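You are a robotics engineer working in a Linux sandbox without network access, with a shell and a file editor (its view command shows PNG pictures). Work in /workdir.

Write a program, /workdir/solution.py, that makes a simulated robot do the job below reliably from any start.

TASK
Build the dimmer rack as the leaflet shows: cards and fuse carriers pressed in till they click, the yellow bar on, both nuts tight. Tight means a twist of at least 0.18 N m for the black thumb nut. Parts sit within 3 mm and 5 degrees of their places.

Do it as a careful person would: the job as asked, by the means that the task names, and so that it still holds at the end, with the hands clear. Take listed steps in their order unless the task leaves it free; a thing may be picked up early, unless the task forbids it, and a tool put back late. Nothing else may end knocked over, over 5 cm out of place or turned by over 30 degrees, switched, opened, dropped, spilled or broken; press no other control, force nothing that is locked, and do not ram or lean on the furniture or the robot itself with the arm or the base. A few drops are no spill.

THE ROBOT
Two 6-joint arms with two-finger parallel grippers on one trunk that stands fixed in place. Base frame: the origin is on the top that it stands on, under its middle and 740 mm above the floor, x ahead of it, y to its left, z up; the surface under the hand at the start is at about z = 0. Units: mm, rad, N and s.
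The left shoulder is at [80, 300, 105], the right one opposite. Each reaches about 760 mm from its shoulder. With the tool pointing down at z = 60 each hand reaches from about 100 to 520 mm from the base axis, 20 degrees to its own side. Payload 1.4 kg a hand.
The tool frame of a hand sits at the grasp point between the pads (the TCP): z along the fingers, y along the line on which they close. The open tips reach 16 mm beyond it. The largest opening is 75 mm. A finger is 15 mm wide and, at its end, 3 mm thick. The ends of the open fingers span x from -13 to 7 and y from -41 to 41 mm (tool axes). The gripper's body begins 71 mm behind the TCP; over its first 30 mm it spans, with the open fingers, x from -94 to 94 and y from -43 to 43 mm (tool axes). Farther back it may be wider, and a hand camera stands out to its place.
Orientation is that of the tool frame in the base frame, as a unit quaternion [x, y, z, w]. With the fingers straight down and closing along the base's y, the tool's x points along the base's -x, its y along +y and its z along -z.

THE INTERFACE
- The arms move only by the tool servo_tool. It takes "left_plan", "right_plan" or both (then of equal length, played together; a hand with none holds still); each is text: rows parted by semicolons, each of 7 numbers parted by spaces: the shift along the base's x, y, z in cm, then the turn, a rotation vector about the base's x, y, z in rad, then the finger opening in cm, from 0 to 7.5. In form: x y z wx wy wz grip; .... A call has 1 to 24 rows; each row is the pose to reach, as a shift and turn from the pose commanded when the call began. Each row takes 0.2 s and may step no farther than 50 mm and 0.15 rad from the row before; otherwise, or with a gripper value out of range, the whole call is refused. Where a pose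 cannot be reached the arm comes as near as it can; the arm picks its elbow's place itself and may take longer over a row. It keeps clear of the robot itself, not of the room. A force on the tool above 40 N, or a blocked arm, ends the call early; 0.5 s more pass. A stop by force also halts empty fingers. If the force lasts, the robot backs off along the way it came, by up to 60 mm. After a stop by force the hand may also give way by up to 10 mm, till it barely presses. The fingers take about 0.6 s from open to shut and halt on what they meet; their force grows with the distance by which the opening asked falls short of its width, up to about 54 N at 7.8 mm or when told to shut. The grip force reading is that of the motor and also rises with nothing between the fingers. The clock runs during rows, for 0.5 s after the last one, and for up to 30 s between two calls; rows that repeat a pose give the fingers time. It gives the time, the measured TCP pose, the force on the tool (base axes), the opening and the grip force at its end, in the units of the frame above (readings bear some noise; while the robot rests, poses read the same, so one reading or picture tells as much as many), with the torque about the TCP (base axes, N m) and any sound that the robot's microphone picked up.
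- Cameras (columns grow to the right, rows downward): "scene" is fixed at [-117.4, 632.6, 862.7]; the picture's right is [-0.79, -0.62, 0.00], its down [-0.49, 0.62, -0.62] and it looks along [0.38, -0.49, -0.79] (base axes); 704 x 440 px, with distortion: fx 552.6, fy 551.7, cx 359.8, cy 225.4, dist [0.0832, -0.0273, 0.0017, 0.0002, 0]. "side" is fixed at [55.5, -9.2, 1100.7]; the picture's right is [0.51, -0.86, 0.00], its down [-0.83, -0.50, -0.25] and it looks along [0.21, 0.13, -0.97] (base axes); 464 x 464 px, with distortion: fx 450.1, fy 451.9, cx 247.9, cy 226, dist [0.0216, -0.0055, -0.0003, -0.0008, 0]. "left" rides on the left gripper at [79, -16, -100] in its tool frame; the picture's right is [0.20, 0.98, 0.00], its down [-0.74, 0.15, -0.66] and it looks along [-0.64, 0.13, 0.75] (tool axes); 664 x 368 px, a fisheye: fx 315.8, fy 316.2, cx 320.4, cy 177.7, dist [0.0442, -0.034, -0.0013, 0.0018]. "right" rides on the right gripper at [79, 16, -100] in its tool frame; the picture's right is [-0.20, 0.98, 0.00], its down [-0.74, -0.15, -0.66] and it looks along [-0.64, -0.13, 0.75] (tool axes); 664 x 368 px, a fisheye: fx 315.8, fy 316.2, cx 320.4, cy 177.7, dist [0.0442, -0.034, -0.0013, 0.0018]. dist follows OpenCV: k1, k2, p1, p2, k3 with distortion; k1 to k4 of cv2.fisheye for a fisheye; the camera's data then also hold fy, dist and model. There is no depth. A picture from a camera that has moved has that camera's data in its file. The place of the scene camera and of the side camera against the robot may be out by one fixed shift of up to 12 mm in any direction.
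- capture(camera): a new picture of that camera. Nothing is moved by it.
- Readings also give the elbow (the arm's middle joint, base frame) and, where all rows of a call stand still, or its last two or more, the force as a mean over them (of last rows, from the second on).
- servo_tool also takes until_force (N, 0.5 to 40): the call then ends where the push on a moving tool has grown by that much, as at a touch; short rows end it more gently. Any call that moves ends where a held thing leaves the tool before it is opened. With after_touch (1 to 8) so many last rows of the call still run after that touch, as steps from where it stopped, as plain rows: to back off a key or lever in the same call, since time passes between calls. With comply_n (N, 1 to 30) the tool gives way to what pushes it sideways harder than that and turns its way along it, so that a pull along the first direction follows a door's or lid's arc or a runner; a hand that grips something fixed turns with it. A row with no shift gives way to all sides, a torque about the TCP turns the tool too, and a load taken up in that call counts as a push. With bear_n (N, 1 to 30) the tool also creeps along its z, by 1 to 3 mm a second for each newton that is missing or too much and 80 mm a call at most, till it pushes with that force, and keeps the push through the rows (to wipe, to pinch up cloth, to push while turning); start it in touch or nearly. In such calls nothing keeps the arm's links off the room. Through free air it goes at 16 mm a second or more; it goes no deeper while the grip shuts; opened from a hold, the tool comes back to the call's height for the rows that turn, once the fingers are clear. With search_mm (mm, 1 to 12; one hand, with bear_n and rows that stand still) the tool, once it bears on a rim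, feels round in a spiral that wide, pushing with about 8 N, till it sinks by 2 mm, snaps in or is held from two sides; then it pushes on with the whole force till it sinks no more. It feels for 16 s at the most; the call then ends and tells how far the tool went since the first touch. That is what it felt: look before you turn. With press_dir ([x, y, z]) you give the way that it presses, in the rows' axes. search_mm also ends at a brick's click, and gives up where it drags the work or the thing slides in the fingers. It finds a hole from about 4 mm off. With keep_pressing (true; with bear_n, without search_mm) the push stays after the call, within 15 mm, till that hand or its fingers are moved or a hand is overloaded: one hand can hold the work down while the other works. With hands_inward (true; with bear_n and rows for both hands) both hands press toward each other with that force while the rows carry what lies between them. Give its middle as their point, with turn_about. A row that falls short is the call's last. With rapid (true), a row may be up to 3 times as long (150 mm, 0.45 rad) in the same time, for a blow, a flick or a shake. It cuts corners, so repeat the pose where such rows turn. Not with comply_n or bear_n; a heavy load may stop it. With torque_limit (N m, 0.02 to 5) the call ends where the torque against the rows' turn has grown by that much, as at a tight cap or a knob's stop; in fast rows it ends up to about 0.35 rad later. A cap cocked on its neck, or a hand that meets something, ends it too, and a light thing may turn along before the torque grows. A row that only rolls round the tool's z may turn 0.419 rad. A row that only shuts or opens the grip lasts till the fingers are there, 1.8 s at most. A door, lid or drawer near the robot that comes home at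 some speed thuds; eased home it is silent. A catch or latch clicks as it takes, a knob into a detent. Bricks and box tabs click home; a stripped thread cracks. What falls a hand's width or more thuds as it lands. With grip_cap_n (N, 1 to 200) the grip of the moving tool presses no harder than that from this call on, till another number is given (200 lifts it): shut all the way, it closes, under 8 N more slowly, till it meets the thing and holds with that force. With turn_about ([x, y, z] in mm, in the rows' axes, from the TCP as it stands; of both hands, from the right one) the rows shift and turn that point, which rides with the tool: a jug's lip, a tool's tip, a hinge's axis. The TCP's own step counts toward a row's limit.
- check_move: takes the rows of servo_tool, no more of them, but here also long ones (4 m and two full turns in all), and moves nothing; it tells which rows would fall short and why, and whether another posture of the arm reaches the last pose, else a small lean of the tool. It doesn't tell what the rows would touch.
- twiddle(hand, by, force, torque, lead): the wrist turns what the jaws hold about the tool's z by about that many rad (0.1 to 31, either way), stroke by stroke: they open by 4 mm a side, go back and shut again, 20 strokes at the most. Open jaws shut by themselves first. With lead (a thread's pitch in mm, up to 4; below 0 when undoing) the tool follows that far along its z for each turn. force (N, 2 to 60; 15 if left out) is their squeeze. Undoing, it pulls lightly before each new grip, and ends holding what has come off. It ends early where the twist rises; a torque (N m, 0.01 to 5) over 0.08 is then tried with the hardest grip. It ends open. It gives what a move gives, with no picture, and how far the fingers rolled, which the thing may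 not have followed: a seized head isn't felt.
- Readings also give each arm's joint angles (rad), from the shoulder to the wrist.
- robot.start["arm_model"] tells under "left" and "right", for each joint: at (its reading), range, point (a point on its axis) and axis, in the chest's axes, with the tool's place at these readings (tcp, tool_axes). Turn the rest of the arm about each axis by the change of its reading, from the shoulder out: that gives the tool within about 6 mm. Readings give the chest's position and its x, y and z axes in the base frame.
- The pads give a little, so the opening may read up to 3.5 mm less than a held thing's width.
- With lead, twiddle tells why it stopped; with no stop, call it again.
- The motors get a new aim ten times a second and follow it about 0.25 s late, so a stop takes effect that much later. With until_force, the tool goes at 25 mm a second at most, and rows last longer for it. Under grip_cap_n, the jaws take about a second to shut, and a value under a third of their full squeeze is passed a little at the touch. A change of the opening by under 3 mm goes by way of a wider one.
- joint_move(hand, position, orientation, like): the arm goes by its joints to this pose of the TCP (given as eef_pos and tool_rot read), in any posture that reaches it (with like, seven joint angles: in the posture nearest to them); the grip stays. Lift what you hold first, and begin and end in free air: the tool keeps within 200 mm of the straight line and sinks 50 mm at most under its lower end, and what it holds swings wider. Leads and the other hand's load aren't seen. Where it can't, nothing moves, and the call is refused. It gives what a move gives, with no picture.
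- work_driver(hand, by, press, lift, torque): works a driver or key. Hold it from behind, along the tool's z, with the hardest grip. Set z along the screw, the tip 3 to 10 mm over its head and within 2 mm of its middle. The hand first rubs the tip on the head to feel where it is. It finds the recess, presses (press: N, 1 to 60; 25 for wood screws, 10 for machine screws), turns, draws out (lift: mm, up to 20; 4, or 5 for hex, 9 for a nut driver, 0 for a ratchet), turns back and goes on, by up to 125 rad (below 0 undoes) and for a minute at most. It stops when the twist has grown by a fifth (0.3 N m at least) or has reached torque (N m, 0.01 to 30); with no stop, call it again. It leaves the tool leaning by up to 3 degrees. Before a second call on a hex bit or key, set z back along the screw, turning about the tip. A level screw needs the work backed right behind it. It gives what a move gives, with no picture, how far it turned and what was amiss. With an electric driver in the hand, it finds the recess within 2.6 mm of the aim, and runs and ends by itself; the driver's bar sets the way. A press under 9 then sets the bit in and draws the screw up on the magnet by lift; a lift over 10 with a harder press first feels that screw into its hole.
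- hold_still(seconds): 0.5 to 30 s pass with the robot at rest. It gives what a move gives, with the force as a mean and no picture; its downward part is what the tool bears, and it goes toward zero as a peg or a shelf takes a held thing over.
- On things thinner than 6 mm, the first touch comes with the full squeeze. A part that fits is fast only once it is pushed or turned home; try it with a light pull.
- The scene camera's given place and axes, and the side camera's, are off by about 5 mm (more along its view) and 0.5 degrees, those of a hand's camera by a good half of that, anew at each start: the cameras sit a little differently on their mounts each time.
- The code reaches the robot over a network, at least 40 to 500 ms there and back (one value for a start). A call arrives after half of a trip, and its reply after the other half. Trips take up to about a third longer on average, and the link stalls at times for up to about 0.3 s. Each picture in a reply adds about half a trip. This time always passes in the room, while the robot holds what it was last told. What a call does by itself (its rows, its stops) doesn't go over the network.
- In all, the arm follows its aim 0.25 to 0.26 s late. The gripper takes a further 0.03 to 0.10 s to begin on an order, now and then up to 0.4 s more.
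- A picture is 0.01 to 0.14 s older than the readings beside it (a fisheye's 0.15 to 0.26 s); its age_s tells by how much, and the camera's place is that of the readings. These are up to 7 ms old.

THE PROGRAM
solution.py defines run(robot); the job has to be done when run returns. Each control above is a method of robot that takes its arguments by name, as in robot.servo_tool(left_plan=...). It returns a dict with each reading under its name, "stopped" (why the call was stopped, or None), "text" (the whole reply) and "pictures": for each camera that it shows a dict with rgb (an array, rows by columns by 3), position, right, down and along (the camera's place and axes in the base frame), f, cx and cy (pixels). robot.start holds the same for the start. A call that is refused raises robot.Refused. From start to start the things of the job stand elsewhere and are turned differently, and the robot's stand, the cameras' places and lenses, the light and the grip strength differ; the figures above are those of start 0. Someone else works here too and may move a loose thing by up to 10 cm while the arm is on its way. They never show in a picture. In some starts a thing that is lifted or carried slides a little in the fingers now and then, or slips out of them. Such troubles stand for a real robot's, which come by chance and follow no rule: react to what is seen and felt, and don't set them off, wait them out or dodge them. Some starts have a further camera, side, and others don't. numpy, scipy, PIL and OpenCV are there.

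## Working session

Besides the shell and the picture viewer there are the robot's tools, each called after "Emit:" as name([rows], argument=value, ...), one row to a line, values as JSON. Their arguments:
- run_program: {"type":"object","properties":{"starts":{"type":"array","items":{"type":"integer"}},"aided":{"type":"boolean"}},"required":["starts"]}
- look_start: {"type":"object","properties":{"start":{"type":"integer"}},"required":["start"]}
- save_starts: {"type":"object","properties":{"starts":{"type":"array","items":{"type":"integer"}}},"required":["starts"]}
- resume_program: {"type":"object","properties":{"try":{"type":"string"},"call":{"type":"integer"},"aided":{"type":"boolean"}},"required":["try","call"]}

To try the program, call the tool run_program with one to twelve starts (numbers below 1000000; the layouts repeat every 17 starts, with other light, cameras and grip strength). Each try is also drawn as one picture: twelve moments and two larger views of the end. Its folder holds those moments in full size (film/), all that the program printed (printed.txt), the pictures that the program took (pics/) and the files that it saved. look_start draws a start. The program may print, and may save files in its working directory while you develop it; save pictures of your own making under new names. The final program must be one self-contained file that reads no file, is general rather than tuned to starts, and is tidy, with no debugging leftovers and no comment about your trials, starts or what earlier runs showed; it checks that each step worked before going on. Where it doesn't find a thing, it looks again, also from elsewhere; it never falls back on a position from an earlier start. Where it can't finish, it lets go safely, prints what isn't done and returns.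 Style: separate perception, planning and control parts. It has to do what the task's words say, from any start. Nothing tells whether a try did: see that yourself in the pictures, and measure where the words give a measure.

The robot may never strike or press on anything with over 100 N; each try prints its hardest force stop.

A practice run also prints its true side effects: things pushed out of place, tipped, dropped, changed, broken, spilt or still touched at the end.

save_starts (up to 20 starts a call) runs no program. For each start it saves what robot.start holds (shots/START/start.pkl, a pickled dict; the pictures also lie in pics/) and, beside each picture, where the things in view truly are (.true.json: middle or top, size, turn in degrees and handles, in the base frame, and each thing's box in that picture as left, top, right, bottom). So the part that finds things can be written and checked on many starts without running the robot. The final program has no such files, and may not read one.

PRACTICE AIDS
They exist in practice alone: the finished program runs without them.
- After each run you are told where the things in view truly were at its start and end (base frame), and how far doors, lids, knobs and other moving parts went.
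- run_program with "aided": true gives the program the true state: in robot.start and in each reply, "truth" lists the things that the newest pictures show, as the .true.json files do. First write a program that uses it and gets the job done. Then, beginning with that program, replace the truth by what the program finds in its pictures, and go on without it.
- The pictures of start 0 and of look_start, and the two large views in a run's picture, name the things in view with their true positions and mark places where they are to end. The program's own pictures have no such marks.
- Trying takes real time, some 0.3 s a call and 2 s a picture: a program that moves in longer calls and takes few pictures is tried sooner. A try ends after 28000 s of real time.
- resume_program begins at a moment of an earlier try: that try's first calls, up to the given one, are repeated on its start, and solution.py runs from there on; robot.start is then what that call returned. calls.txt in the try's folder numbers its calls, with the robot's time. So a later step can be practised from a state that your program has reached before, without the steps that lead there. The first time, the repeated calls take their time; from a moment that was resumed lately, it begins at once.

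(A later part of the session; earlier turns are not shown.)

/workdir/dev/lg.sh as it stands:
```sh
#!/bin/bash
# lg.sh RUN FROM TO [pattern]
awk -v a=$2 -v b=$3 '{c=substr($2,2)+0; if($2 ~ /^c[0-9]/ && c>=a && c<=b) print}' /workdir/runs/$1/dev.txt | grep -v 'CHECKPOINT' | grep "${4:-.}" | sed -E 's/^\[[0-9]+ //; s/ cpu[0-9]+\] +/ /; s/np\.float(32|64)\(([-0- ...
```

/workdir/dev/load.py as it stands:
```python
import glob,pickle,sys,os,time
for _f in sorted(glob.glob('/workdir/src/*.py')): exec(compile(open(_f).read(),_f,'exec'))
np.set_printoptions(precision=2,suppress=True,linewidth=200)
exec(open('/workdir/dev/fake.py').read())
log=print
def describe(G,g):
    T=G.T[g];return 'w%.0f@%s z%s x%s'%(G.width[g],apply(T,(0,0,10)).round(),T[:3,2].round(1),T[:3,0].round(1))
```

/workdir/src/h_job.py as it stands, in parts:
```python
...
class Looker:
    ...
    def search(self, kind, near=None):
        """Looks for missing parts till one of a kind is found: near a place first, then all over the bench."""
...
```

```bash
cd /workdir; W=170 dev/lg.sh 020_start0 255 310 'route\|hover\|entered\|rests\|pressed\|eased\|TROUBLE\|gripped\|confirm'; echo; W=170 dev/lg.sh 020_start1 235 330 'route\|hover\|entered\|rests\|pressed\|eased\|TROUBLE\|gripped\|confirm'
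```

```text
c256 v81 rests (0.53, 9.51) F [0.4 0.8 1.3] ('triac', [351.0, 85.0, 81.0], -90.0, 0)
c257 v81 pressed 7.0 (1.04, 7.43) F [ 0.47 -1.08 5.95] ('triac', [351.0, 85.0, 81.0], -90.0, 1)
c258 v81 pressed 12.0 (1.87, 6.09) F [ 0.22 -1.06 10.1 ] ('triac', [351.0, 85.0, 81.0], -90.0, 1)
c259 v81 pressed 16.0 (2.85, 4.88) F [ 0.87 -1.32 13.95] ('triac', [351.0, 85.0, 80.0], -90.0, 1)
c260 v81 pressed 20.0 (2.88, 3.97) F [ 0.82 -0.98 18.18] ('triac', [351.0, 85.0, 80.0], -90.0, 1)
c261 v81 pressed 24.0 (4.57, 1.13) F [ 2.45 -1.81 22. ] ('triac', [351.0, 85.0, 80.0], -90.0, 1)
c262 v81 pressed 27.0 (4.60, -2.73) F [ 2.87 -3.07 24.62] ('triac', [351.0, 85.0, 80.0], -90.0, 1)
c264 v81 eased (0.72, 8.36) F [-1.73 0.57 0.1 ] ('triac', [351.0, 85.0, 80.0], -90.0, 1)
c268 v83 hover [-0.5 -3. -0.27 -1.29 0.51 -0.05]
c271 v85 hover [ 1.21 0.67 0.29 -0.16 -0.33 -0.03]
c272 v85 entered (0.24, 60.41) rim 70.0 F [ 0. 0.6 -0.6] ('triac', [351.0, 85.0, 132.0], -90.0, 0)
c274 v85 rests (0.95, 8.55) F [-1.5 2.6 2.2] ('triac', [351.0, 85.0, 81.0], -90.0, 1)
c275 v85 pressed 7.0 (0.97, 6.64) F [0.11 0.02 5.48] ('triac', [351.0, 85.0, 80.0], -90.0, 1)
c276 v85 pressed 12.0 (1.77, 5.44) F [ 0. -0.63 8.97] ('triac', [351.0, 85.0, 80.0], -90.0, 1)
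c277 v85 pressed 16.0 (2.27, 4.33) F [ 1.03 -0.88 14.33] ('triac', [351.0, 85.0, 80.0], -90.0, 1)
c278 v85 pressed 20.0 (2.61, 3.18) F [ 0.38 -0.99 17.58] ('triac', [351.0, 85.0, 80.0], -90.0, 1)
c279 v85 pressed 24.0 (3.82, -1.24) F [ 0.48 -1.08 20.65] ('triac', [351.0, 85.0, 79.0], -90.0, 1)
c280 v85 pressed 27.0 (4.28, -3.60) F [ 1.94 -1.55 25.17] ('triac', [351.0, 85.0, 79.0], -90.0, 1)
c282 v85 eased (0.89, 7.50) F [-0.7 0.06 -0.31] ('triac', [351.0, 85.0, 79.0], -90.0, 1)
c286 v87 hover [-1.43 -1.78 -1.75 -1.14 0.34 -0.17]
c289 v89 hover [ 0.95 -1.89 1.74 -0.21 -0.12 -0.19]
c292 v91 hover [-0.19 1.1 -0.34 -0.05 0.11 0. ]
c293 v91 entered (0.54, 60.27) rim 70.0 F [ 0.7 -0.2 -1.4] ('triac', [350.0, 85.0, 132.0], -90.0, 0)
c295 v91 rests (0.36, 9.09) F [ 0.7 -0.5 1. ] ('triac', [351.0, 85.0, 81.0], -90.0, 0)
c296 v91 pressed 7.0 (1.66, 6.56) F [ 0.98 -1.24 4.8 ] ('triac', [350.0, 85.0, 80.0], -90.0, 0)
c297 v91 pressed 12.0 (2.48, 4.58) F [-0.63 -1.17 10.21] ('triac', [351.0, 85.0, 80.0], -90.0, 1)
c298 v91 pressed 16.0 (2.82, 3.67) F [-0.45 -0.34 13.93] ('triac', [351.0, 85.0, 79.0], -90.0, 1)
c299 v91 pressed 20.0 (3.12, 2.73) F [ 0.56 -0.53 18.65] ('triac', [351.0, 85.0, 79.0], -90.0, 1)
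c300 v91 pressed 24.0 (4.64, 0.15) F [ 1.48 -0.98 21.58] ('triac', [351.0, 85.0, 79.0], -90.0, 1)
c301 v91 pressed 27.0 (5.14, -2.85) F [ 3.43 -2.8 25.22] ('triac', [351.0, 85.0, 79.0], -90.0, 1)
c303 v91 eased (1.48, 7.39) F [ 0.26 -0.79 0.13] ('triac', [351.0, 85.0, 80.0], -90.0, 1)
c305 v91 TROUBLE the triac card in slot 4 doesn't go in
c305 v91 route triac card [-23.36 -29.25 154.17] held left fit the triac card in slot 4 cost 1.3 w43@[10. -1. 94.] z[ 0. -0.6 -0.8] x[-0. -0.8 0.6] False [-14.59 -24.32 1

c237 v78 hover [-4.09 -0.78 -4.03 -0.38 1.1 0.11]
c238 v78 entered (0.50, 62.08) rim 70.0 F [0.6 0.9 0.9] ('triac', [350.0, -214.0, 133.0], -90.0, 1)
c240 v78 rests (1.29, 8.29) F [-0.9 0.7 1.1] ('triac', [351.0, -214.0, 80.0], -90.0, 0)
c241 v78 pressed 7.0 (0.20, 5.16) F [1.45 0.05 4.13] ('triac', [351.0, -214.0, 78.0], -90.0, 0)
c242 v78 pressed 12.0 (2.15, 0.04) F [2.62 0.87 8.62] ('triac', [350.0, -215.0, 77.0], -90.0, 1)
c243 v78 pressed 16.0 (1.40, 5.50) F [ 4.6 2.74 10.64] ('triac', [351.0, -215.0, 77.0], -90.0, 1)
c244 v78 eased (1.26, 5.28) F [-2.07 -0.52 1.69] ('triac', [351.0, -215.0, 77.0], -90.0, 1)
c248 v80 hover [-6.04 -1.1 -6.14 -0.2 1.76 0.46]
c251 v82 hover [-4.34 -1.26 -6.23 -0.62 1.2 0.11]
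c254 v84 hover [-3.44 -1.02 -4.56 -0.52 1.17 0.37]
c255 v84 entered (0.15, 58.66) rim 70.0 F [-0.2 0.1 0.3] ('triac', [350.0, -214.0, 130.0], -90.0, 0)
c257 v84 rests (1.16, 7.98) F [-2.3 -1. 2.4] ('triac', [351.0, -214.0, 80.0], -90.0, 0)
c258 v84 pressed 7.0 (1.46, 5.13) F [2.14 0.52 3.51] ('triac', [350.0, -214.0, 78.0], -90.0, 0)
c259 v84 pressed 12.0 (3.21, 2.60) F [5.32 1.52 8.72] ('triac', [350.0, -215.0, 78.0], -90.0, 0)
c260 v84 pressed 16.0 (4.29, -0.22) F [9.05 3.84 9.91] ('triac', [350.0, -215.0, 78.0], -90.0, 1)
c261 v84 pressed 20.0 (1.25, 4.38) F [ 9.3 3.28 11.98] ('triac', [350.0, -215.0, 77.0], -90.0, 1)
c262 v84 eased (1.03, 4.30) F [-0.31 -0.2 2.24] ('triac', [350.0, -215.0, 77.0], -90.0, 1)
c266 v86 hover [-2.73 -0.67 -6.89 -0.22 -0.55 -0.04]
c269 v88 hover [-7.96 -1.34 -6.04 -0.61 1.78 0.43]
c272 v90 hover [-4.34 -2.1 -5.68 -1.08 0.97 0.55]
c273 v90 entered (0.31, 59.66) rim 70.0 F [0.8 0.3 0.1] ('triac', [350.0, -214.0, 131.0], -90.0, 0)
c275 v90 rests (0.73, 7.69) F [-1.4 0.4 0.9] ('triac', [350.0, -215.0, 79.0], -90.0, 0)
c276 v90 pressed 7.0 (1.35, 4.94) F [2.32 0.6 5.63] ('triac', [350.0, -215.0, 78.0], -90.0, 0)
c277 v90 pressed 12.0 (3.65, 1.76) F [4.7 0.88 8.63] ('triac', [350.0, -215.0, 77.0], -90.0, 0)
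c278 v90 pressed 16.0 (3.99, -2.19) F [ 6.58 1.7 11.31] ('triac', [350.0, -215.0, 77.0], -90.0, 0)
c279 v90 pressed 20.0 (0.73, 3.70) F [ 6.3 2.17 13.6 ] ('triac', [350.0, -215.0, 76.0], -90.0, 1)
c280 v90 eased (0.58, 3.60) F [ 0.09 -0.22 2.32] ('triac', [350.0, -215.0, 76.0], -90.0, 1)
c282 v90 TROUBLE the triac card in slot 4 doesn't go in
c282 v90 route triac card [-33.52 -33.19 142.02] held right fit the triac card in slot 4 cost 0.2 w11@[11. -0. 90.] z[ 0.9 -0. -0.5] x[-0.5 -0. -0.9] False [-21.59 -30.01
c290 v94 hover [-8.14 -2.29 -6.14 -0.66 1.65 0.54]
c293 v96 hover [-6.19 -1.41 -6.25 -0.48 1.64 0.01]
c296 v98 hover [-4.6 -1.2 -5.92 -0.3 1.27 0.37]
c297 v98 entered (1.02, 59.13) rim 70.0 F [ 1.3 -0.1 -0.4] ('triac', [350.0, -215.0, 131.0], -90.0, 0)
c299 v98 rests (0.38, 7.64) F [-1. 0.2 2.1] ('triac', [350.0, -215.0, 80.0], -90.0, 0)
c300 v98 pressed 7.0 (1.09, 5.00) F [1.81 1.84 5.28] ('triac', [350.0, -215.0, 78.0], -90.0, 0)
c301 v98 pressed 12.0 (3.71, 1.33) F [3.26 1.81 9.32] ('triac', [350.0, -215.0, 77.0], -90.0, 0)
c302 v98 pressed 16.0 (4.27, -2.56) F [ 5.13 1.84 11.82] ('triac', [350.0, -215.0, 77.0], -90.0, 0)
c303 v98 pressed 20.0 (0.89, 1.76) F [ 7.86 1.64 11.1 ] ('triac', [350.0, -215.0, 74.0], -90.0, 1)
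c304 v98 eased (1.06, 1.66) F [-0.18 -0.54 2.24] ('triac', [350.0, -215.0, 74.0], -90.0, 1)
c308 v100 confirm the triac card in slot 4 True 0.56 1.75 ('triac', [350.0, -215.0, 74.0], -90.0, 1)
c308 v100 route triac card [-186.26 -220.29 16.25] pick right lay the triac card in slot 5 cost 6.8 w2@[-42. 10. 79.] z[ 0. -1. 0.] x[ 1. 0. -0.] False [-265.64 102.4 33.
c318 v101 gripped triac card width 2.0 gap 1.6 off [-0.16 -0.21 0.84 -0.1 0.06 -0.08]
c320 v102 route triac card [-185.89 -220.59 52.58] held right lay the triac card in slot 5 cost 5.3 w2@[-42. 9. 79.] z[ 0. -1. -0.] x[1. 0. 0.] False [-221.47 151.44 32.3
c328 v104 route triac card [-243.58 108.48 12.78] pick left pass the triac card in slot 5 cost 3.2 w2@[-43. 10. 79.] z[ 0.3 -1. 0. ] x[-1. -0.3 0. ] w11@[10. 0. 90.] z[ 0
```

```bash
cd /workdir; W=230 dev/lg.sh 020_start1 228 246 | grep -v 'look\|strays'; echo ...;  W=230 dev/lg.sh 020_start1 299 309 | grep -v 'look\|strays'; echo; W=200 dev/lg.sh 020_start0 225 420 'route\|TROUBLE\|gripped\|confirm\|eased'
```

```text
c228 v72 right {'16} t 549.2 F [0.2, 1.1, 0.2] Mz -0.02 gap 11.2 58.5 
c229 v72 right {'10} t 552.1 F [-0.1, 0.3, 1.8] Mz 0.03 gap 11.2 59.0 
c229 v72 centre [-4.63 -1.65 -7.1 ] [-0.8 1.72 0.39]
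c231 v74 locate triac card gain 1.80 share 0.77 cells 2427 by [-0.13 -0.17 0.45 0.06 0.54 -0.03]
c231 v74 hover [-8.2 -2.47 -6.65 -0.63 2.3 0.37]
c232 v74 right {'11} t 556.5 F [-0.2, -0.1, -0.3] Mz 0.02 gap 11.2 58.9 
c232 v74 centre [-2.75 0.65 -6.03] [-0.11 1.18 0.34]
c234 v76 locate triac card gain 1.86 share 0.80 cells 2440 by [-0.08 0.26 -0.22 0.52 0.11 -0.03]
c234 v76 hover [-5.1 1.39 -5.95 0.45 1.36 0.29]
c235 v76 right {'10} t 560.6 F [0.8, -0.5, 0.4] Mz 0.02 gap 11.2 59.2 
c235 v76 centre [-2.37 0.26 -4.22] [-0.26 1.03 0.07]
c237 v78 locate triac card gain 1.78 share 0.78 cells 2454 by [ 0.34 -0.25 0.02 -0.16 -0.05 0.03]
c237 v78 hover [-4.09 -0.78 -4.03 -0.38 1.1 0.11]
c238 v78 right {'7} t 564.1 F [0.6, 0.9, 0.9] Mz -0.03 gap 11.2 59.5 
c238 v78 entered (0.50, 62.08) rim 70.0 F [0.6 0.9 0.9] ('triac', [350.0, -214.0, 133.0], -90.0, 1)
c239 v78 right {'8, 'until_force': 10} t 567.1 F [0.2, -0.2, 0.4] Mz -0.01 gap 11.2 59.3 
c240 v78 right {'24} t 572.8 F [-0.9, 0.7, 1.1] Mz 0.03 gap 11.2 59.0 
c240 v78 rests (1.29, 8.29) F [-0.9 0.7 1.1] ('triac', [351.0, -214.0, 80.0], -90.0, 0)
c241 v78 right {'12} t 576.0 F [1.45, 0.05, 4.13] Mz -0.02 gap 11.2 58.4 
c241 v78 pressed 7.0 (0.20, 5.16) F [1.45 0.05 4.13] ('triac', [351.0, -214.0, 78.0], -90.0, 0)
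c242 v78 right {'10} t 578.9 F [2.62, 0.87, 8.62] Mz -0.07 gap 11.2 58.8 
c242 v78 pressed 12.0 (2.15, 0.04) F [2.62 0.87 8.62] ('triac', [350.0, -215.0, 77.0], -90.0, 1)
c243 v78 right {'9} t 582.0 F [4.6, 2.74, 10.64] Mz 0.0 gap 11.2 58.9 stopped in row 9 (right hand): the arm was blocked 
c243 v78 pressed 16.0 (1.40, 5.50) F [ 4.6 2.74 10.64] ('triac', [351.0, -215.0, 77.0], -90.0, 1)
c244 v78 right {'5} t 583.9 F [-2.07, -0.52, 1.69] Mz -0.03 gap 11.2 59.4 
c244 v78 eased (1.26, 5.28) F [-2.07 -0.52 1.69] ('triac', [351.0, -215.0, 77.0], -90.0, 1)
c245 v78 right {'17} t 588.1 F [0.4, 0.2, -0.8] Mz 0.01 gap 11.2 58.5 
c246 v78 right {'10} t 591.0 F [-0.7, -0.8, 0.1] Mz -0.04 gap 11.2 59.6 
c246 v78 centre [-3.28 -0.65 -6.39] [-0.42 1.66 0.62]
...
c299 v98 right {'24} t 709.1 F [-1.0, 0.2, 2.1] Mz 0.02 gap 11.2 59.2 
c299 v98 rests (0.38, 7.64) F [-1. 0.2 2.1] ('triac', [350.0, -215.0, 80.0], -90.0, 0)
c300 v98 right {'12} t 712.4 F [1.81, 1.84, 5.28] Mz -0.12 gap 11.2 58.8 
c300 v98 pressed 7.0 (1.09, 5.00) F [1.81 1.84 5.28] ('triac', [350.0, -215.0, 78.0], -90.0, 0)
c301 v98 right {'10} t 715.2 F [3.26, 1.81, 9.32] Mz -0.11 gap 11.2 59.4 
c301 v98 pressed 12.0 (3.71, 1.33) F [3.26 1.81 9.32] ('triac', [350.0, -215.0, 77.0], -90.0, 0)
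c302 v98 right {'9} t 717.9 F [5.13, 1.84, 11.82] Mz -0.1 gap 11.2 59.0 
c302 v98 pressed 16.0 (4.27, -2.56) F [ 5.13 1.84 11.82] ('triac', [350.0, -215.0, 77.0], -90.0, 0)
c303 v98 right {'9} t 721.0 F [7.86, 1.64, 11.1] Mz 0.02 gap 11.2 59.3 stopped in row 9 (right hand): the arm was blocked 
c303 v98 pressed 20.0 (0.89, 1.76) F [ 7.86 1.64 11.1 ] ('triac', [350.0, -215.0, 74.0], -90.0, 1)
c304 v98 right {'5} t 722.9 F [-0.18, -0.54, 2.24] Mz -0.01 gap 11.2 58.2 
c304 v98 eased (1.06, 1.66) F [-0.18 -0.54 2.24] ('triac', [350.0, -215.0, 74.0], -90.0, 1)
c305 v98 right {'2} t 724.3 F [0.56, 0.09, 0.83] Mz -0.01 gap 17.3 0.1 
c306 v98 right {'5} t 726.1 F [-0.2, -1.1, -0.3] Mz -0.01 gap 17.3 0.0 
c308 v100 locate triac card gain 1.93 share 0.82 cells 1260 by [-0.23 -0.48 1.77 -0.5 0.91 -0.01]
c308 v100 confirm the triac card in slot 4 True 0.56 1.75 ('triac', [350.0, -215.0, 74.0], -90.0, 1)
c308 v100 route triac card [-186.26 -220.29 16.25] pick right lay the triac card in slot 5 cost 6.8 w2@[-42. 10. 79.] z[ 0. -1. 0.] x[ 1. 0. -0.] False [-265.64 102.4 33.26]
c309 v100 right {'17} t 732.6 F [-0.19, 0.57, -0.07] Mz -0.03 gap 17.3 0.0 

c249 v79 eased (1.48, 9.10) F [0.65 0.45 1.21] ('triac', [351.0, 85.0, 81.0], -89.0, 1)
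c264 v81 eased (0.72, 8.36) F [-1.73 0.57 0.1 ] ('triac', [351.0, 85.0, 80.0], -90.0, 1)
c282 v85 eased (0.89, 7.50) F [-0.7 0.06 -0.31] ('triac', [351.0, 85.0, 79.0], -90.0, 1)
c303 v91 eased (1.48, 7.39) F [ 0.26 -0.79 0.13] ('triac', [351.0, 85.0, 80.0], -90.0, 1)
c305 v91 TROUBLE the triac card in slot 4 doesn't go in
c305 v91 route triac card [-23.36 -29.25 154.17] held left fit the triac card in slot 4 cost 1.3 w43@[10. -1. 94.] z[ 0. -0.6 -0.8] x[-0. -0.8 0.6] False [-14.59 -24.32 123.77]
c324 v95 eased (2.14, 6.59) F [1.51 0.65 0.23] ('triac', [350.0, 85.0, 79.0], -90.0, 1)
c345 v101 eased (0.76, 6.79) F [-0.51 -0.26 0.27] ('triac', [350.0, 85.0, 79.0], -90.0, 1)
c368 v107 eased (1.50, 6.82) F [-0.79 -0.02 -0.02] ('triac', [350.0, 85.0, 79.0], -90.0, 1)
c370 v107 TROUBLE the triac card in slot 4 doesn't go in
c370 v107 route triac card [-22.97 -30.34 156.12] held left fit the triac card in slot 4 cost 1.4 w43@[ 9. -0. 94.] z[ 0. -0.6 -0.8] x[-0. -0.8 0.6] False [-14.8 -24.27 123.93]
c392 v113 eased (1.12, 0.80) F [-0.08 -0.48 -1.72] ('triac', [350.0, 86.0, 72.0], -90.0, 0)
c396 v115 confirm the triac card in slot 4 True 0.41 0.56 ('triac', [350.0, 86.0, 72.0], -90.0, 0)
c396 v115 route triac card [ 39.02 199.28 43.87] pick left pass the triac card in slot 5 cost 9.6 w2@[ 44. -10. 79.] z[0.3 1. 0. ] x[-1. 0.3 0. ] w2@[-41. 10. 79.] z[-0.3 -1. 0. ] x[-1. 0.3 0. ] [-204
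c407 v116 gripped triac card width 2.0 gap 1.6 off [-0.09 -0.14 1.06 0.18 -0.01 -0.3 ]
c409 v117 route triac card [ 40.64 198.07 78.74] held left pass the triac card in slot 5 cost 3.7 w2@[ 44. -10. 79.] z[ 0.3 1. -0. ] x[-1. 0.3 -0. ] w11@[10. 0. 90.] z[ 0.9 0. -0.5] x[-0.5 0. -0.9] [ 
```

```bash
cd /workdir; cat > dev/fits.py <<'E'
import re,sys,glob,math
for f in sorted(sum([glob.glob(f'runs/{r}_start*/dev.txt') for r in sys.argv[1:]],[])):
    cur=None
    def out():
        if cur: print(f.split('/')[1][:12].ljust(12),cur['c'],cur['name'][-12:],cur['hand'][0],cur['w'],'lean %2.0f'%cur['lean'],cur['z'],'hov',cur['h'],'ent',cur['e'],'F',cur['F'],'blk' if cur['b'] else '',cur['end'])
    for l in open(f):
        m=re.search(r' (c\d+) .* route .* held (\w+) fit (.*) cost .* (w\d+)@.* z\[(.*?)\]',l)
        if m:
            out();z=[float(x) for x in m[5].split()];cur=dict(c=m[1],hand=m[2],name=m[3],w=m[4],z=z,lean=math.degrees(math.atan2(math.hypot(z[0],z[1]),-z[2])),h=0,e=0,F=[],b=0,end='')
        elif cur:
            if ' hover ' in l: cur['h']+=1
            if ' entered ' in l: cur['e']+=1;cur['F'].append(0)
            if ' pressed ' in l: cur['F'][-1]=int(float(l.split('pressed')[1].split()[0]))
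            if 'blocked' in l: cur['b']=1
            if 'TROUBLE' in l: cur['end']=l.split('TROUBLE')[1].strip()[-28:];out();cur=None
            elif ' confirm ' in l: cur['end']='ok';out();cur=None
    out()
E
python3 dev/fits.py 020 | awk '{ if ($0 !~ /ent 1 .* ok$/) print }' | cut -c5-140; echo; python3 dev/fits.py 020 | grep 'ent 1 .* ok$' | sed -E 's/.* c[0-9]+ (.*) [lr] (w[0-9]+) lean +([0-9]+).*/\2 \3/' | sort | uniq -c | awk '{printf "%s:%s x%s, ",$2,$3,$1}'
```

```text
start0   c178 rd in slot 2 l w11 lean 29 [0.5, -0.0, -0.9] hov 0 ent 0 F []  card has slid in the fingers
start0   c222 rd in slot 4 l w43 lean 45 [0.0, -0.7, -0.7] hov 9 ent 4 F [27, 27, 27, 27]  card in slot 4 doesn't go in
start0   c305 rd in slot 4 l w43 lean 37 [0.0, -0.6, -0.8] hov 7 ent 4 F [27, 27, 0, 27]  card in slot 4 doesn't go in
start1   c138 rd in slot 2 l w11 lean 53 [0.8, -0.0, -0.6] hov 6 ent 2 F [20, 16] blk ok
start1   c207 rd in slot 4 r w11 lean 61 [0.9, 0.0, -0.5] hov 12 ent 4 F [16, 16, 20, 20] blk card in slot 4 doesn't go in
start1   c504 the bar r w14 lean 18 [0.0, 0.3, -0.9] hov 6 ent 4 F [7, 7, 7, 7]  the bar doesn't go in
start1   c559 the bar r w14 lean 18 [-0.0, 0.3, -0.9] hov 2 ent 2 F [7, 7]  ok
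start10  c241 rd in slot 1 l w43 lean 61 [0.0, -0.9, -0.5] hov 0 ent 0 F []  no free way for the left arm
start10  c589 the bar l w14 lean 18 [0.0, -0.3, -0.9] hov 4 ent 2 F [7, 7]  ok
start2   c74 rd in slot 3 r w11 lean 61 [0.9, -0.0, -0.5] hov 5 ent 2 F [0, 16]  ok
start3   c117 rd in slot 1 r w11 lean 61 [0.9, 0.0, -0.5] hov 6 ent 2 F [24, 16] blk ok
start4   c341 se carrier 1 r w16 lean 22 [-0.2, 0.3, -0.9] hov 0 ent 0 F []  fuse carrier has slipped out
start5   c118 rd in slot 3 l w11 lean 61 [0.9, 0.0, -0.5] hov 0 ent 0 F []  card has slid in the fingers
start5   c156 rd in slot 1 l w11 lean 18 [0.3, 0.0, -0.9] hov 0 ent 0 F []  card has slid in the fingers
start5   c271 rd in slot 4 l w43 lean 41 [-0.0, -0.7, -0.8] hov 7 ent 4 F [0, 0, 0, 0]  card in slot 4 doesn't go in
start5   c314 rd in slot 4 l w43 lean 37 [-0.0, -0.6, -0.8] hov 4 ent 4 F [27, 27, 27, 27]  card in slot 4 doesn't go in
start5   c611 se carrier 3 r w16 lean 67 [0.9, 0.2, -0.4] hov 0 ent 0 F []  rier has slid in the fingers
start6   c345 se carrier 1 r w16 lean 20 [-0.2, -0.3, -1.0] hov 0 ent 0 F []  rier has slid in the fingers
start6   c350 se carrier 1 r w16 lean 13 [-0.2, -0.1, -1.0] hov 0 ent 0 F []  rier has slid in the fingers
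start7   c318 se carrier 1 r w16 lean 25 [0.4, 0.1, -0.9] hov 7 ent 3 F [0, 0, 12]  ok
start7   c412 se carrier 3 r w16 lean 44 [0.6, 0.3, -0.7] hov 0 ent 0 F []  rier has slid in the fingers
start8   c341 se carrier 1 r w16 lean 26 [0.4, 0.2, -0.9] hov 7 ent 3 F [0, 0, 12]  ok
start8   c437 se carrier 2 l w16 lean 16 [0.2, -0.2, -1.0] hov 0 ent 0 F []  rier has slid in the fingers

w11:18 x1, w11:24 x1, w11:29 x2, w11:32 x1, w11:37 x12, w11:41 x2, w11:53 x9, w11:61 x14, w14:11 x3, w14:18 x3, w14:29 x1, w14:41 x1, w16:0 x1, w16:11 x1, w16:13 x2, w16:16 x4, w16:17 x2, w16:18 x4, w16:19 x1, w16:20 x1, w16:22 x3, w16:24 x1, w16:25 x3, w16:29 x1, w16:35 x1, w16:54 x1, w16:6 x1, w16:66 x1, w16:8 x2, w26:11 x2, w26:13 x2, w26:16 x2, w26:17 x3, w26:18 x5, w26:20 x1, w26:6 x2, w26:8 x1, w43:29 x2, w43:37 x3, w43:53 x1, w43:61 x2, 
```

```bash
cd /workdir; for s in 0 1 2 3 4 5 6 7 8 9 10 11; do echo -n "$s: clicks $(grep -c "'heard'.*\(snap\|click\)" runs/020_start$s/dev.txt) confirms $(grep ' confirm ' runs/020_start$s/dev.txt | grep -c 'card\|fuse c'); "; done; echo; grep -h -o "'heard': [^}]*" runs/020_start*/dev.txt | sort | uniq -c; W=200 dev/lg.sh 020_start8 305 345 'route\|TROUBLE\|gripped\|confirm\|locate\|again\|found\|hidden\|stopped'
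```

```text
0: clicks 8 confirms 8; 1: clicks 8 confirms 8; 2: clicks 7 confirms 7; 3: clicks 8 confirms 8; 4: clicks 5 confirms 5; 5: clicks 7 confirms 7; 6: clicks 7 confirms 7; 7: clicks 8 confirms 8; 8: clicks 8 confirms 8; 9: clicks 4 confirms 4; 10: clicks 8 confirms 8; 11: clicks 7 confirms 7; 
     84 'heard': 'snap'
      1 'heard': 'snap', 'hardest press of base, trunk or arm so far': '39 N'
c313 v88 locate triac card gain 2.11 share 0.83 cells 1242 by [-0.09 -0.87 0.06 -0.12 0.46 -0.08]
c313 v88 confirm the triac card in slot 5 True 0.83 0.05 ('triac', [301.0, 54.0, 72.0], -90.0, 1)
c313 v88 route fuse carrier [-122.56 -250.9 30.28] pick left fit fuse carrier 1 cost 1.0 w16@[ 1. 0. 33.] z[-0.3 0. -1. ] x[ 1. 0. -0.3] False [-112.8 53. 72.59]
c316 v89 locate fuse carrier gain -2.31 share 0.21 cells 317 by [ 0.09 -0.21 -0.18 -0.16 0.09 0.13]
c316 v89 again fuse carrier gain -0.90 share 0.17 cells 52 by [-15.27 12.98 -0.46 -76.52 -19.64 1.26]
c316 v89 TROUBLE the fuse carrier isn't where it was
c323 v92 locate fuse carrier gain 2.19 share 0.85 cells 325 by [-0. 0.3 -0.07 -0.26 -0.36 2.08]
c323 v92 locate fuse carrier gain -2.14 share 0.21 cells 330 by [ 3.21 -1.09 0.73 2.32 1.02 0.22]
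c323 v92 again fuse carrier gain -1.02 share 0.18 cells 73 by [-11.94 12.4 1.47 -83.94 -15.04 -1.23]
c333 v96 found fuse carrier [-141.43 -207.77 29.19] tilt 180 gain 1.36 share 0.81
c333 v96 route fuse carrier [ -72.24 -413.27 20.53] pick right fit fuse carrier 1 cost 1.1 w16@[ 1. 0. 33.] z[-0.4 0. -0.9] x[ 0.9 0. -0.4] False [-113.19 45.56 72.09]
c335 v97 locate fuse carrier gain 1.71 share 0.73 cells 323 by [ 0.25 0.15 -0.29 -0.15 0.16 -0. ]
c339 v97 gripped fuse carrier width 16.0 gap 14.5 off [-0.2 0.23 0.45 0.16 0.01 0.14]
c341 v98 locate fuse carrier gain 1.75 share 0.66 cells 326 by [-0.26 0.17 -0.2 -1.8 1.74 0.03]
c341 v98 again fuse carrier gain 1.75 share 0.66 cells 326 by [-0.26 0.17 -0.2 -1.8 1.74 0.03]
c341 v98 route fuse carrier [ -71.66 -412.62 55.37] held right fit fuse carrier 1 cost 0.4 w16@[-1. -1. 33.] z[ 0.4 0.2 -0.9] x[-0.8 -0.4 -0.4] False [-112.85 44.73 71.84]
```

```bash
cd /workdir; P='route\|TROUBLE\|gripped\|confirm\|locate\|again\|found\|hidden\|stopped'; W=150 dev/lg.sh 020_start8 394 500 "$P" | sed 's/fuse carrier/fc/g'; grep -n "heard" runs/020_start1/dev.txt | cut -c1-30
```

```text
c396 v117 gripped fc width 7.0 gap 5.0 off [ 0.39 -0.52 0.61 0.28 -0.02 0.24]
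c398 v118 locate fc gain 1.26 share 0.74 cells 89 by [ 0.03 0.09 -0.04 -0.26 -0.51 -0.01]
c398 v118 route fc [-141.88 -207.91 69.87] held right pass fc 2 cost 3.1 w7@[ 1. -0. 14.] z[ 0.2 -0.1 1. ] x[ 0.8 -0.5 -0.3] w16@[
c401 v119 locate fc gain 0.90 share 0.69 cells 87 by [ 0.11 -0.02 0.14 -0.17 -0.35 -0.01]
c401 v119 again fc gain 0.90 share 0.69 cells 87 by [ 0.11 -0.02 0.14 -0.17 -0.35 -0.01]
c403 v120 locate fc gain 0.63 share 0.66 cells 302 by [-1.89 0.47 2.41 0.21 -0.53 0.17]
c403 v120 again fc gain 1.34 share 0.36 cells 283 by [ -0.08 -2.12 25.59 32.59 -83.56 -10.37]
c403 v120 TROUBLE the fc isn't where it was
c411 v123 locate fc gain 2.08 share 0.84 cells 250 by [ 0.19 -0. -0.1 -2.19 -0.14 0.38]
c411 v123 locate fc gain 0.18 share 0.19 cells 959 by [ 0.2 -0.37 -2.3 4.2 0.99 0.31]
c411 v123 again fc gain 1.34 share 0.59 cells 897 by [ 4.25 3.97 29.79 -30.54 80.7 -20.73]
c411 v123 route fc [ -40.26 -118.11 243.39] held right pass fc 2 cost 2.9 w7@[ 0. 3. 12.] z[ 0.3 -0.3 0.9] x[ 0.7 -0.6 -0.4] w16@[
c413 v124 locate fc gain 0.83 share 0.42 cells 79 by [0.9 0.13 0.69 0.26 1.32 0.12]
c413 v124 again fc gain 1.27 share 0.33 cells 265 by [ 8.49 18.67 21.32 -62.21 40.82 11.42]
c417 v126 locate fc gain 1.81 share 0.79 cells 435 by [-0.86 2.68 1.91 6.21 4.05 0.14]
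c417 v126 TROUBLE the fc has slid in the fingers
c417 v126 route fc [ -29.05 -126.45 276.06] held right pass fc 2 cost 2.8 w7@[ 2. -1. 11.] z[ 0.2 -0.2 1. ] x[ 0.7 -0.7 -0.3] w16@
c420 v127 locate fc gain 1.01 share 0.49 cells 91 by [ 0.51 -0.31 0.24 0.87 0.95 0.02]
c420 v127 again fc gain 1.79 share 0.33 cells 231 by [ 7.03 -1.42 -0.9 -5.54 49.81 13.03]
c425 v129 locate fc gain 1.33 share 0.73 cells 481 by [-0.42 -0.49 -0.63 2.96 0.15 1.54]
c427 v130 locate fc gain 1.01 share 0.77 cells 312 by [-0.14 0.56 -0.21 -1.01 -0.35 -0.63]
c434 v130 gripped fc width 16.0 gap 14.5 off [ 0.23 -0.55 -0.26 -0.06 -0.03 0.04]
c437 v131 locate fc gain 1.29 share 0.58 cells 327 by [ 0.08 0.15 -0.52 0.67 0.21 -0.01]
c437 v131 again fc gain 1.32 share 0.71 cells 323 by [ 2.48 -0.76 -4.48 2.67 6.69 -26.48]
c437 v131 route fc [-65.54 -84.68 318.53] held left fit fc 2 cost 0.1 w16@[-4. 3. 37.] z[ 0.2 -0.2 -1. ] x[-0.7 0.7 -0.3] False [-
c442 v133 locate fc gain 0.64 share 0.63 cells 414 by [-3.33 2.97 4.53 -2.54 -3.46 -0.15]
c442 v133 again fc gain 0.64 share 0.63 cells 414 by [-3.33 2.97 4.53 -2.54 -3.46 -0.15]
c442 v133 TROUBLE the fc has slid in the fingers
c442 v133 route fc [-111.28 1.31 92.07] held left fit fc 2 cost 0.4 w16@[-0. -1. 33.] z[ 0.1 -0.1 -1. ] x[-0.7 0.7 -0.2] False [-1
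c446 v135 locate fc gain 0.55 share 0.73 cells 432 by [-0.15 0. -0.51 -2.02 -2.88 -0.04]
c446 v135 again fc gain 0.55 share 0.73 cells 432 by [-0.15 0. -0.51 -2.02 -2.88 -0.04]
c449 v137 locate fc gain 0.46 share 0.77 cells 418 by [-0.01 -0.97 -0.12 -0.19 -0.22 0.01]
c449 v137 again fc gain 0.46 share 0.77 cells 418 by [-0.01 -0.97 -0.12 -0.19 -0.22 0.01]
c452 v139 locate fc gain 0.60 share 0.73 cells 415 by [-0.26 0.1 -0. 0.03 0.05 -0.04]
c452 v139 again fc gain 0.60 share 0.73 cells 415 by [-0.26 0.1 -0. 0.03 0.05 -0.04]
c464 v141 locate fc gain 0.67 share 0.69 cells 444 by [ 0.14 -0.15 -0.16 -0.44 -0.55 0.07]
c464 v141 again fc gain 0.67 share 0.69 cells 444 by [ 0.14 -0.15 -0.16 -0.44 -0.55 0.07]
c464 v141 confirm fc 2 True 0.05 -0.16 ('fuse ', [213.0, 115.0, 50.0], -158.0, 1)
c464 v141 route fc [-175.72 -160.68 8.22] pick right pass fc 3 cost 4.7 w7@[-1. 0. 12.] z[-1. 0. -0.] x[-0. 0. 1.] w16@[ 0. 0. 33.
c467 v142 locate fc gain 2.18 share 0.66 cells 334 by [ 0.17 0.05 -0.1 0.95 0.27 0.92]
c467 v142 again fc gain 2.18 share 0.66 cells 334 by [ 0.17 0.05 -0.1 0.95 0.27 0.92]
c473 v142 gripped fc width 7.0 gap 5.0 off [-0.35 -0.18 0.17 -0.19 -0. -0.15]
c475 v143 locate fc gain 1.47 share 0.57 cells 293 by [ 0.17 -0.58 -1.6 -0.22 0.04 -0.1 ]
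c475 v143 again fc gain 1.47 share 0.57 cells 293 by [ 0.17 -0.58 -1.6 -0.22 0.04 -0.1 ]
c475 v143 route fc [-175.4 -160.43 46.87] held right pass fc 3 cost 3.2 w7@[ 0. 2. 13.] z[0.3 1. 0. ] x[-0. -0. 1.] w16@[ 0. 0. 33
c477 v144 locate fc gain 1.46 share 0.55 cells 305 by [-0.6 -0.57 1.13 4.37 -1.14 -0.02]
c477 v144 again fc gain 1.46 share 0.55 cells 305 by [-0.6 -0.57 1.13 4.37 -1.14 -0.02]
c479 v145 locate fc gain 0.50 share 0.44 cells 295 by [-0.94 1.33 -1.08 -0.89 -0.15 -0.02]
c479 v145 again fc gain 1.17 share 0.24 cells 273 by [-22.64 -2. 13.21 59.59 26.71 16.73]
c479 v145 TROUBLE the fc isn't where it was
c488 v148 locate fc gain 1.16 share 0.72 cells 624 by [ 0.07 1.9 -1.81 -0.71 0.34 -0.91]
c488 v148 route fc [ 44.38 -291.16 271.88] held right pass fc 3 cost 3.3 w7@[ 1. 0. 14.] z[ 0.3 1. -0.1] x[0. 0.1 1. ] w16@[ 0. 0.
c490 v149 locate fc gain 0.93 share 0.57 cells 299 by [ 0.06 -1.69 2.02 -2.46 0.65 -0.14]
c490 v149 again fc gain 0.93 share 0.57 cells 299 by [ 0.06 -1.69 2.02 -2.46 0.65 -0.14]
c492 v150 locate fc gain 0.42 share 0.52 cells 313 by [ 0.77 2.6 -1.45 -0.33 0.09 -0.16]
c492 v150 again fc gain 0.60 share 0.56 cells 313 by [ 0.89 3.18 -3.41 2.2 0.4 -1.54]
c498 v150 gripped fc width 16.0 gap 14.5 off [-0.82 -0.81 0.66 0.11 -0.01 -0.45]
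106:[385 c77 v26 cpu28]     se
189:[606 c123 v39 cpu34]     s
290:[882 c178 v57 cpu41]     s
647:[1714 c372 v115 cpu59]    
709:[1871 c405 v125 cpu66]    
773:[2024 c438 v135 cpu73]    
858:[2217 c486 v147 cpu80]    
1182:[3260 c682 v186 cpu91]   
```

```bash
cd /workdir; cat tmp/v1.py; cat dev/replay.py; cat tmp/v4.py
```

```text
exec(open('/workdir/dev/replay.py').read())
run=sys.argv[1];nums=[int(a) for a in sys.argv[3:]];half=int(sys.argv[2])
sc,views,D=load(run);ims=[]
for n in nums:
    v=views[n];v.camera=v.camera0
    tools={h:sc.models[h].tool(v.stances[h][0]) for h in HANDS}
    k=min(range(len(v.parts)),key=lambda k:min(np.linalg.norm(apply(v.parts[k][1],SHAPES[v.parts[k][0]].middle)-tools[h][:3,3]) for h in HANDS if v.stances[h][1]<60))
    th=[(SHAPES[a],T) for a,T in v.parts];s=max(2,int(round(200/half)))
    c=v.lens.project(apply(inv(v.camera),apply(th[k][1],th[k][0].middle*[1,1,.4])))
    for t in ([],[th[k],(FIXTURE,ORIGIN)]):
        im=draw(v,t,[x for j,x in enumerate(th) if j!=k],sc=s,gamma=.6,flip=False)
        im=cv2.getRectSubPix(im,(2*half*s,2*half*s),tuple(float(x) for x in (c+.5)*s))[::-1,::-1].copy();cv2.putText(im,'%d %s'%(n,v.hand),(5,20),0,.6,(0,255,255),2);ims.append(im)
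sheet(ims,4)
exec(open('/workdir/dev/load.py').read())
def load(run):
    D=pickle.load(open(f'/workdir/runs/{run}/dev.pkl','rb'));start=int(run.split('start')[1])
    sc=Scene(Fake(0));views=[]
    for h,m in sc.models.items():
        d=D['models'][h];m.stand=d['stand'];m.sightings=d['sightings'];m.finger_sighting=d['finger_sighting'];m.adopt(d['x'])
    for k,d in enumerate(D['views']):
        v=View(d['rgb'],sc.lens[d['hand']],d['hand'],d['stances']);v.white=d['white'];v.sighting=d['sighting'];v.truth=d['truth'];v.number=k;v.parts=d['parts'];v.call=d['call'];v.camera0=d['camera'];place_view(v,sc.models);views.append(v);sc.white[v.hand]=v.white
    sc.leaflet=[(LEAFLET,T) for T in D['leaflet']]
    for a in sc.arms.values(): a.raw=a.aim=forward(a.hand,REST)
    return sc,views,D
def draw(view,things,others=(),sc=2,gamma=.7,colour=(255,0,255),flip=True):
    im=cv2.resize((255*(view.rgb[...,::-1]/255)**gamma).astype(np.uint8),None,fx=sc,fy=sc,interpolation=cv2.INTER_CUBIC)
    for k,(b,T) in enumerate(things):
        if not len(b.edge): continue
        i,px,n,c=view.outline(b,T,[t for j,t in enumerate(things) if j!=k]+list(others))
        for p in px: cv2.circle(im,tuple(np.round(((p+.5)*sc-.5)*16).astype(int)),int(6*sc),colour,-1,cv2.LINE_AA,4)
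    if flip: im=im[::-1,::-1].copy()
    cv2.putText(im,str(getattr(view,'number','')),(5,22),0,.7,(0,255,255),2)
    return im
def sheet(ims,cols,name='a'):
    ims=list(ims)
    while len(ims)%cols: ims.append(np.zeros_like(ims[0]))
    cv2.imwrite(f'/workdir/tmp/{name}.png',np.vstack([np.hstack(ims[i:i+cols]) for i in range(0,len(ims),cols)]))
def residuals(m):
    q,seen,w=(np.array(c) for c in zip(*m.sightings));e=six(seen@inv(m.camera(q,m.x)))
    return np.einsum('ni,nij,nj->n',e,w,e)
def show_model(m):
    x=m.x;print(m.hand,'base',x[:3],np.degrees(x[3:6]),'off',np.degrees(x[6:12]),'sag',np.degrees(x[12:18]),'mount',x[18:21],np.degrees(x[21:]))
exec(open('/workdir/dev/replay.py').read())
# v4.py RUN:view,view ...
ims=[]
for a in sys.argv[1:]:
    run,nums=a.split(':');sc,views,D=load(run)
    for n in map(int,nums.split(',')):
        v=views[n];v.camera=v.camera0
        th=[(SHAPES[a],T) for a,T in v.parts]
        ims.append(draw(v,th+[(FIXTURE,ORIGIN)],sc=1.2,gamma=.7))
sheet(ims,2)
```

```bash
cd /workdir; python3 tmp/v1.py 020_start8 70 119 132 136 144 149 118
```

```text
(no output)
```

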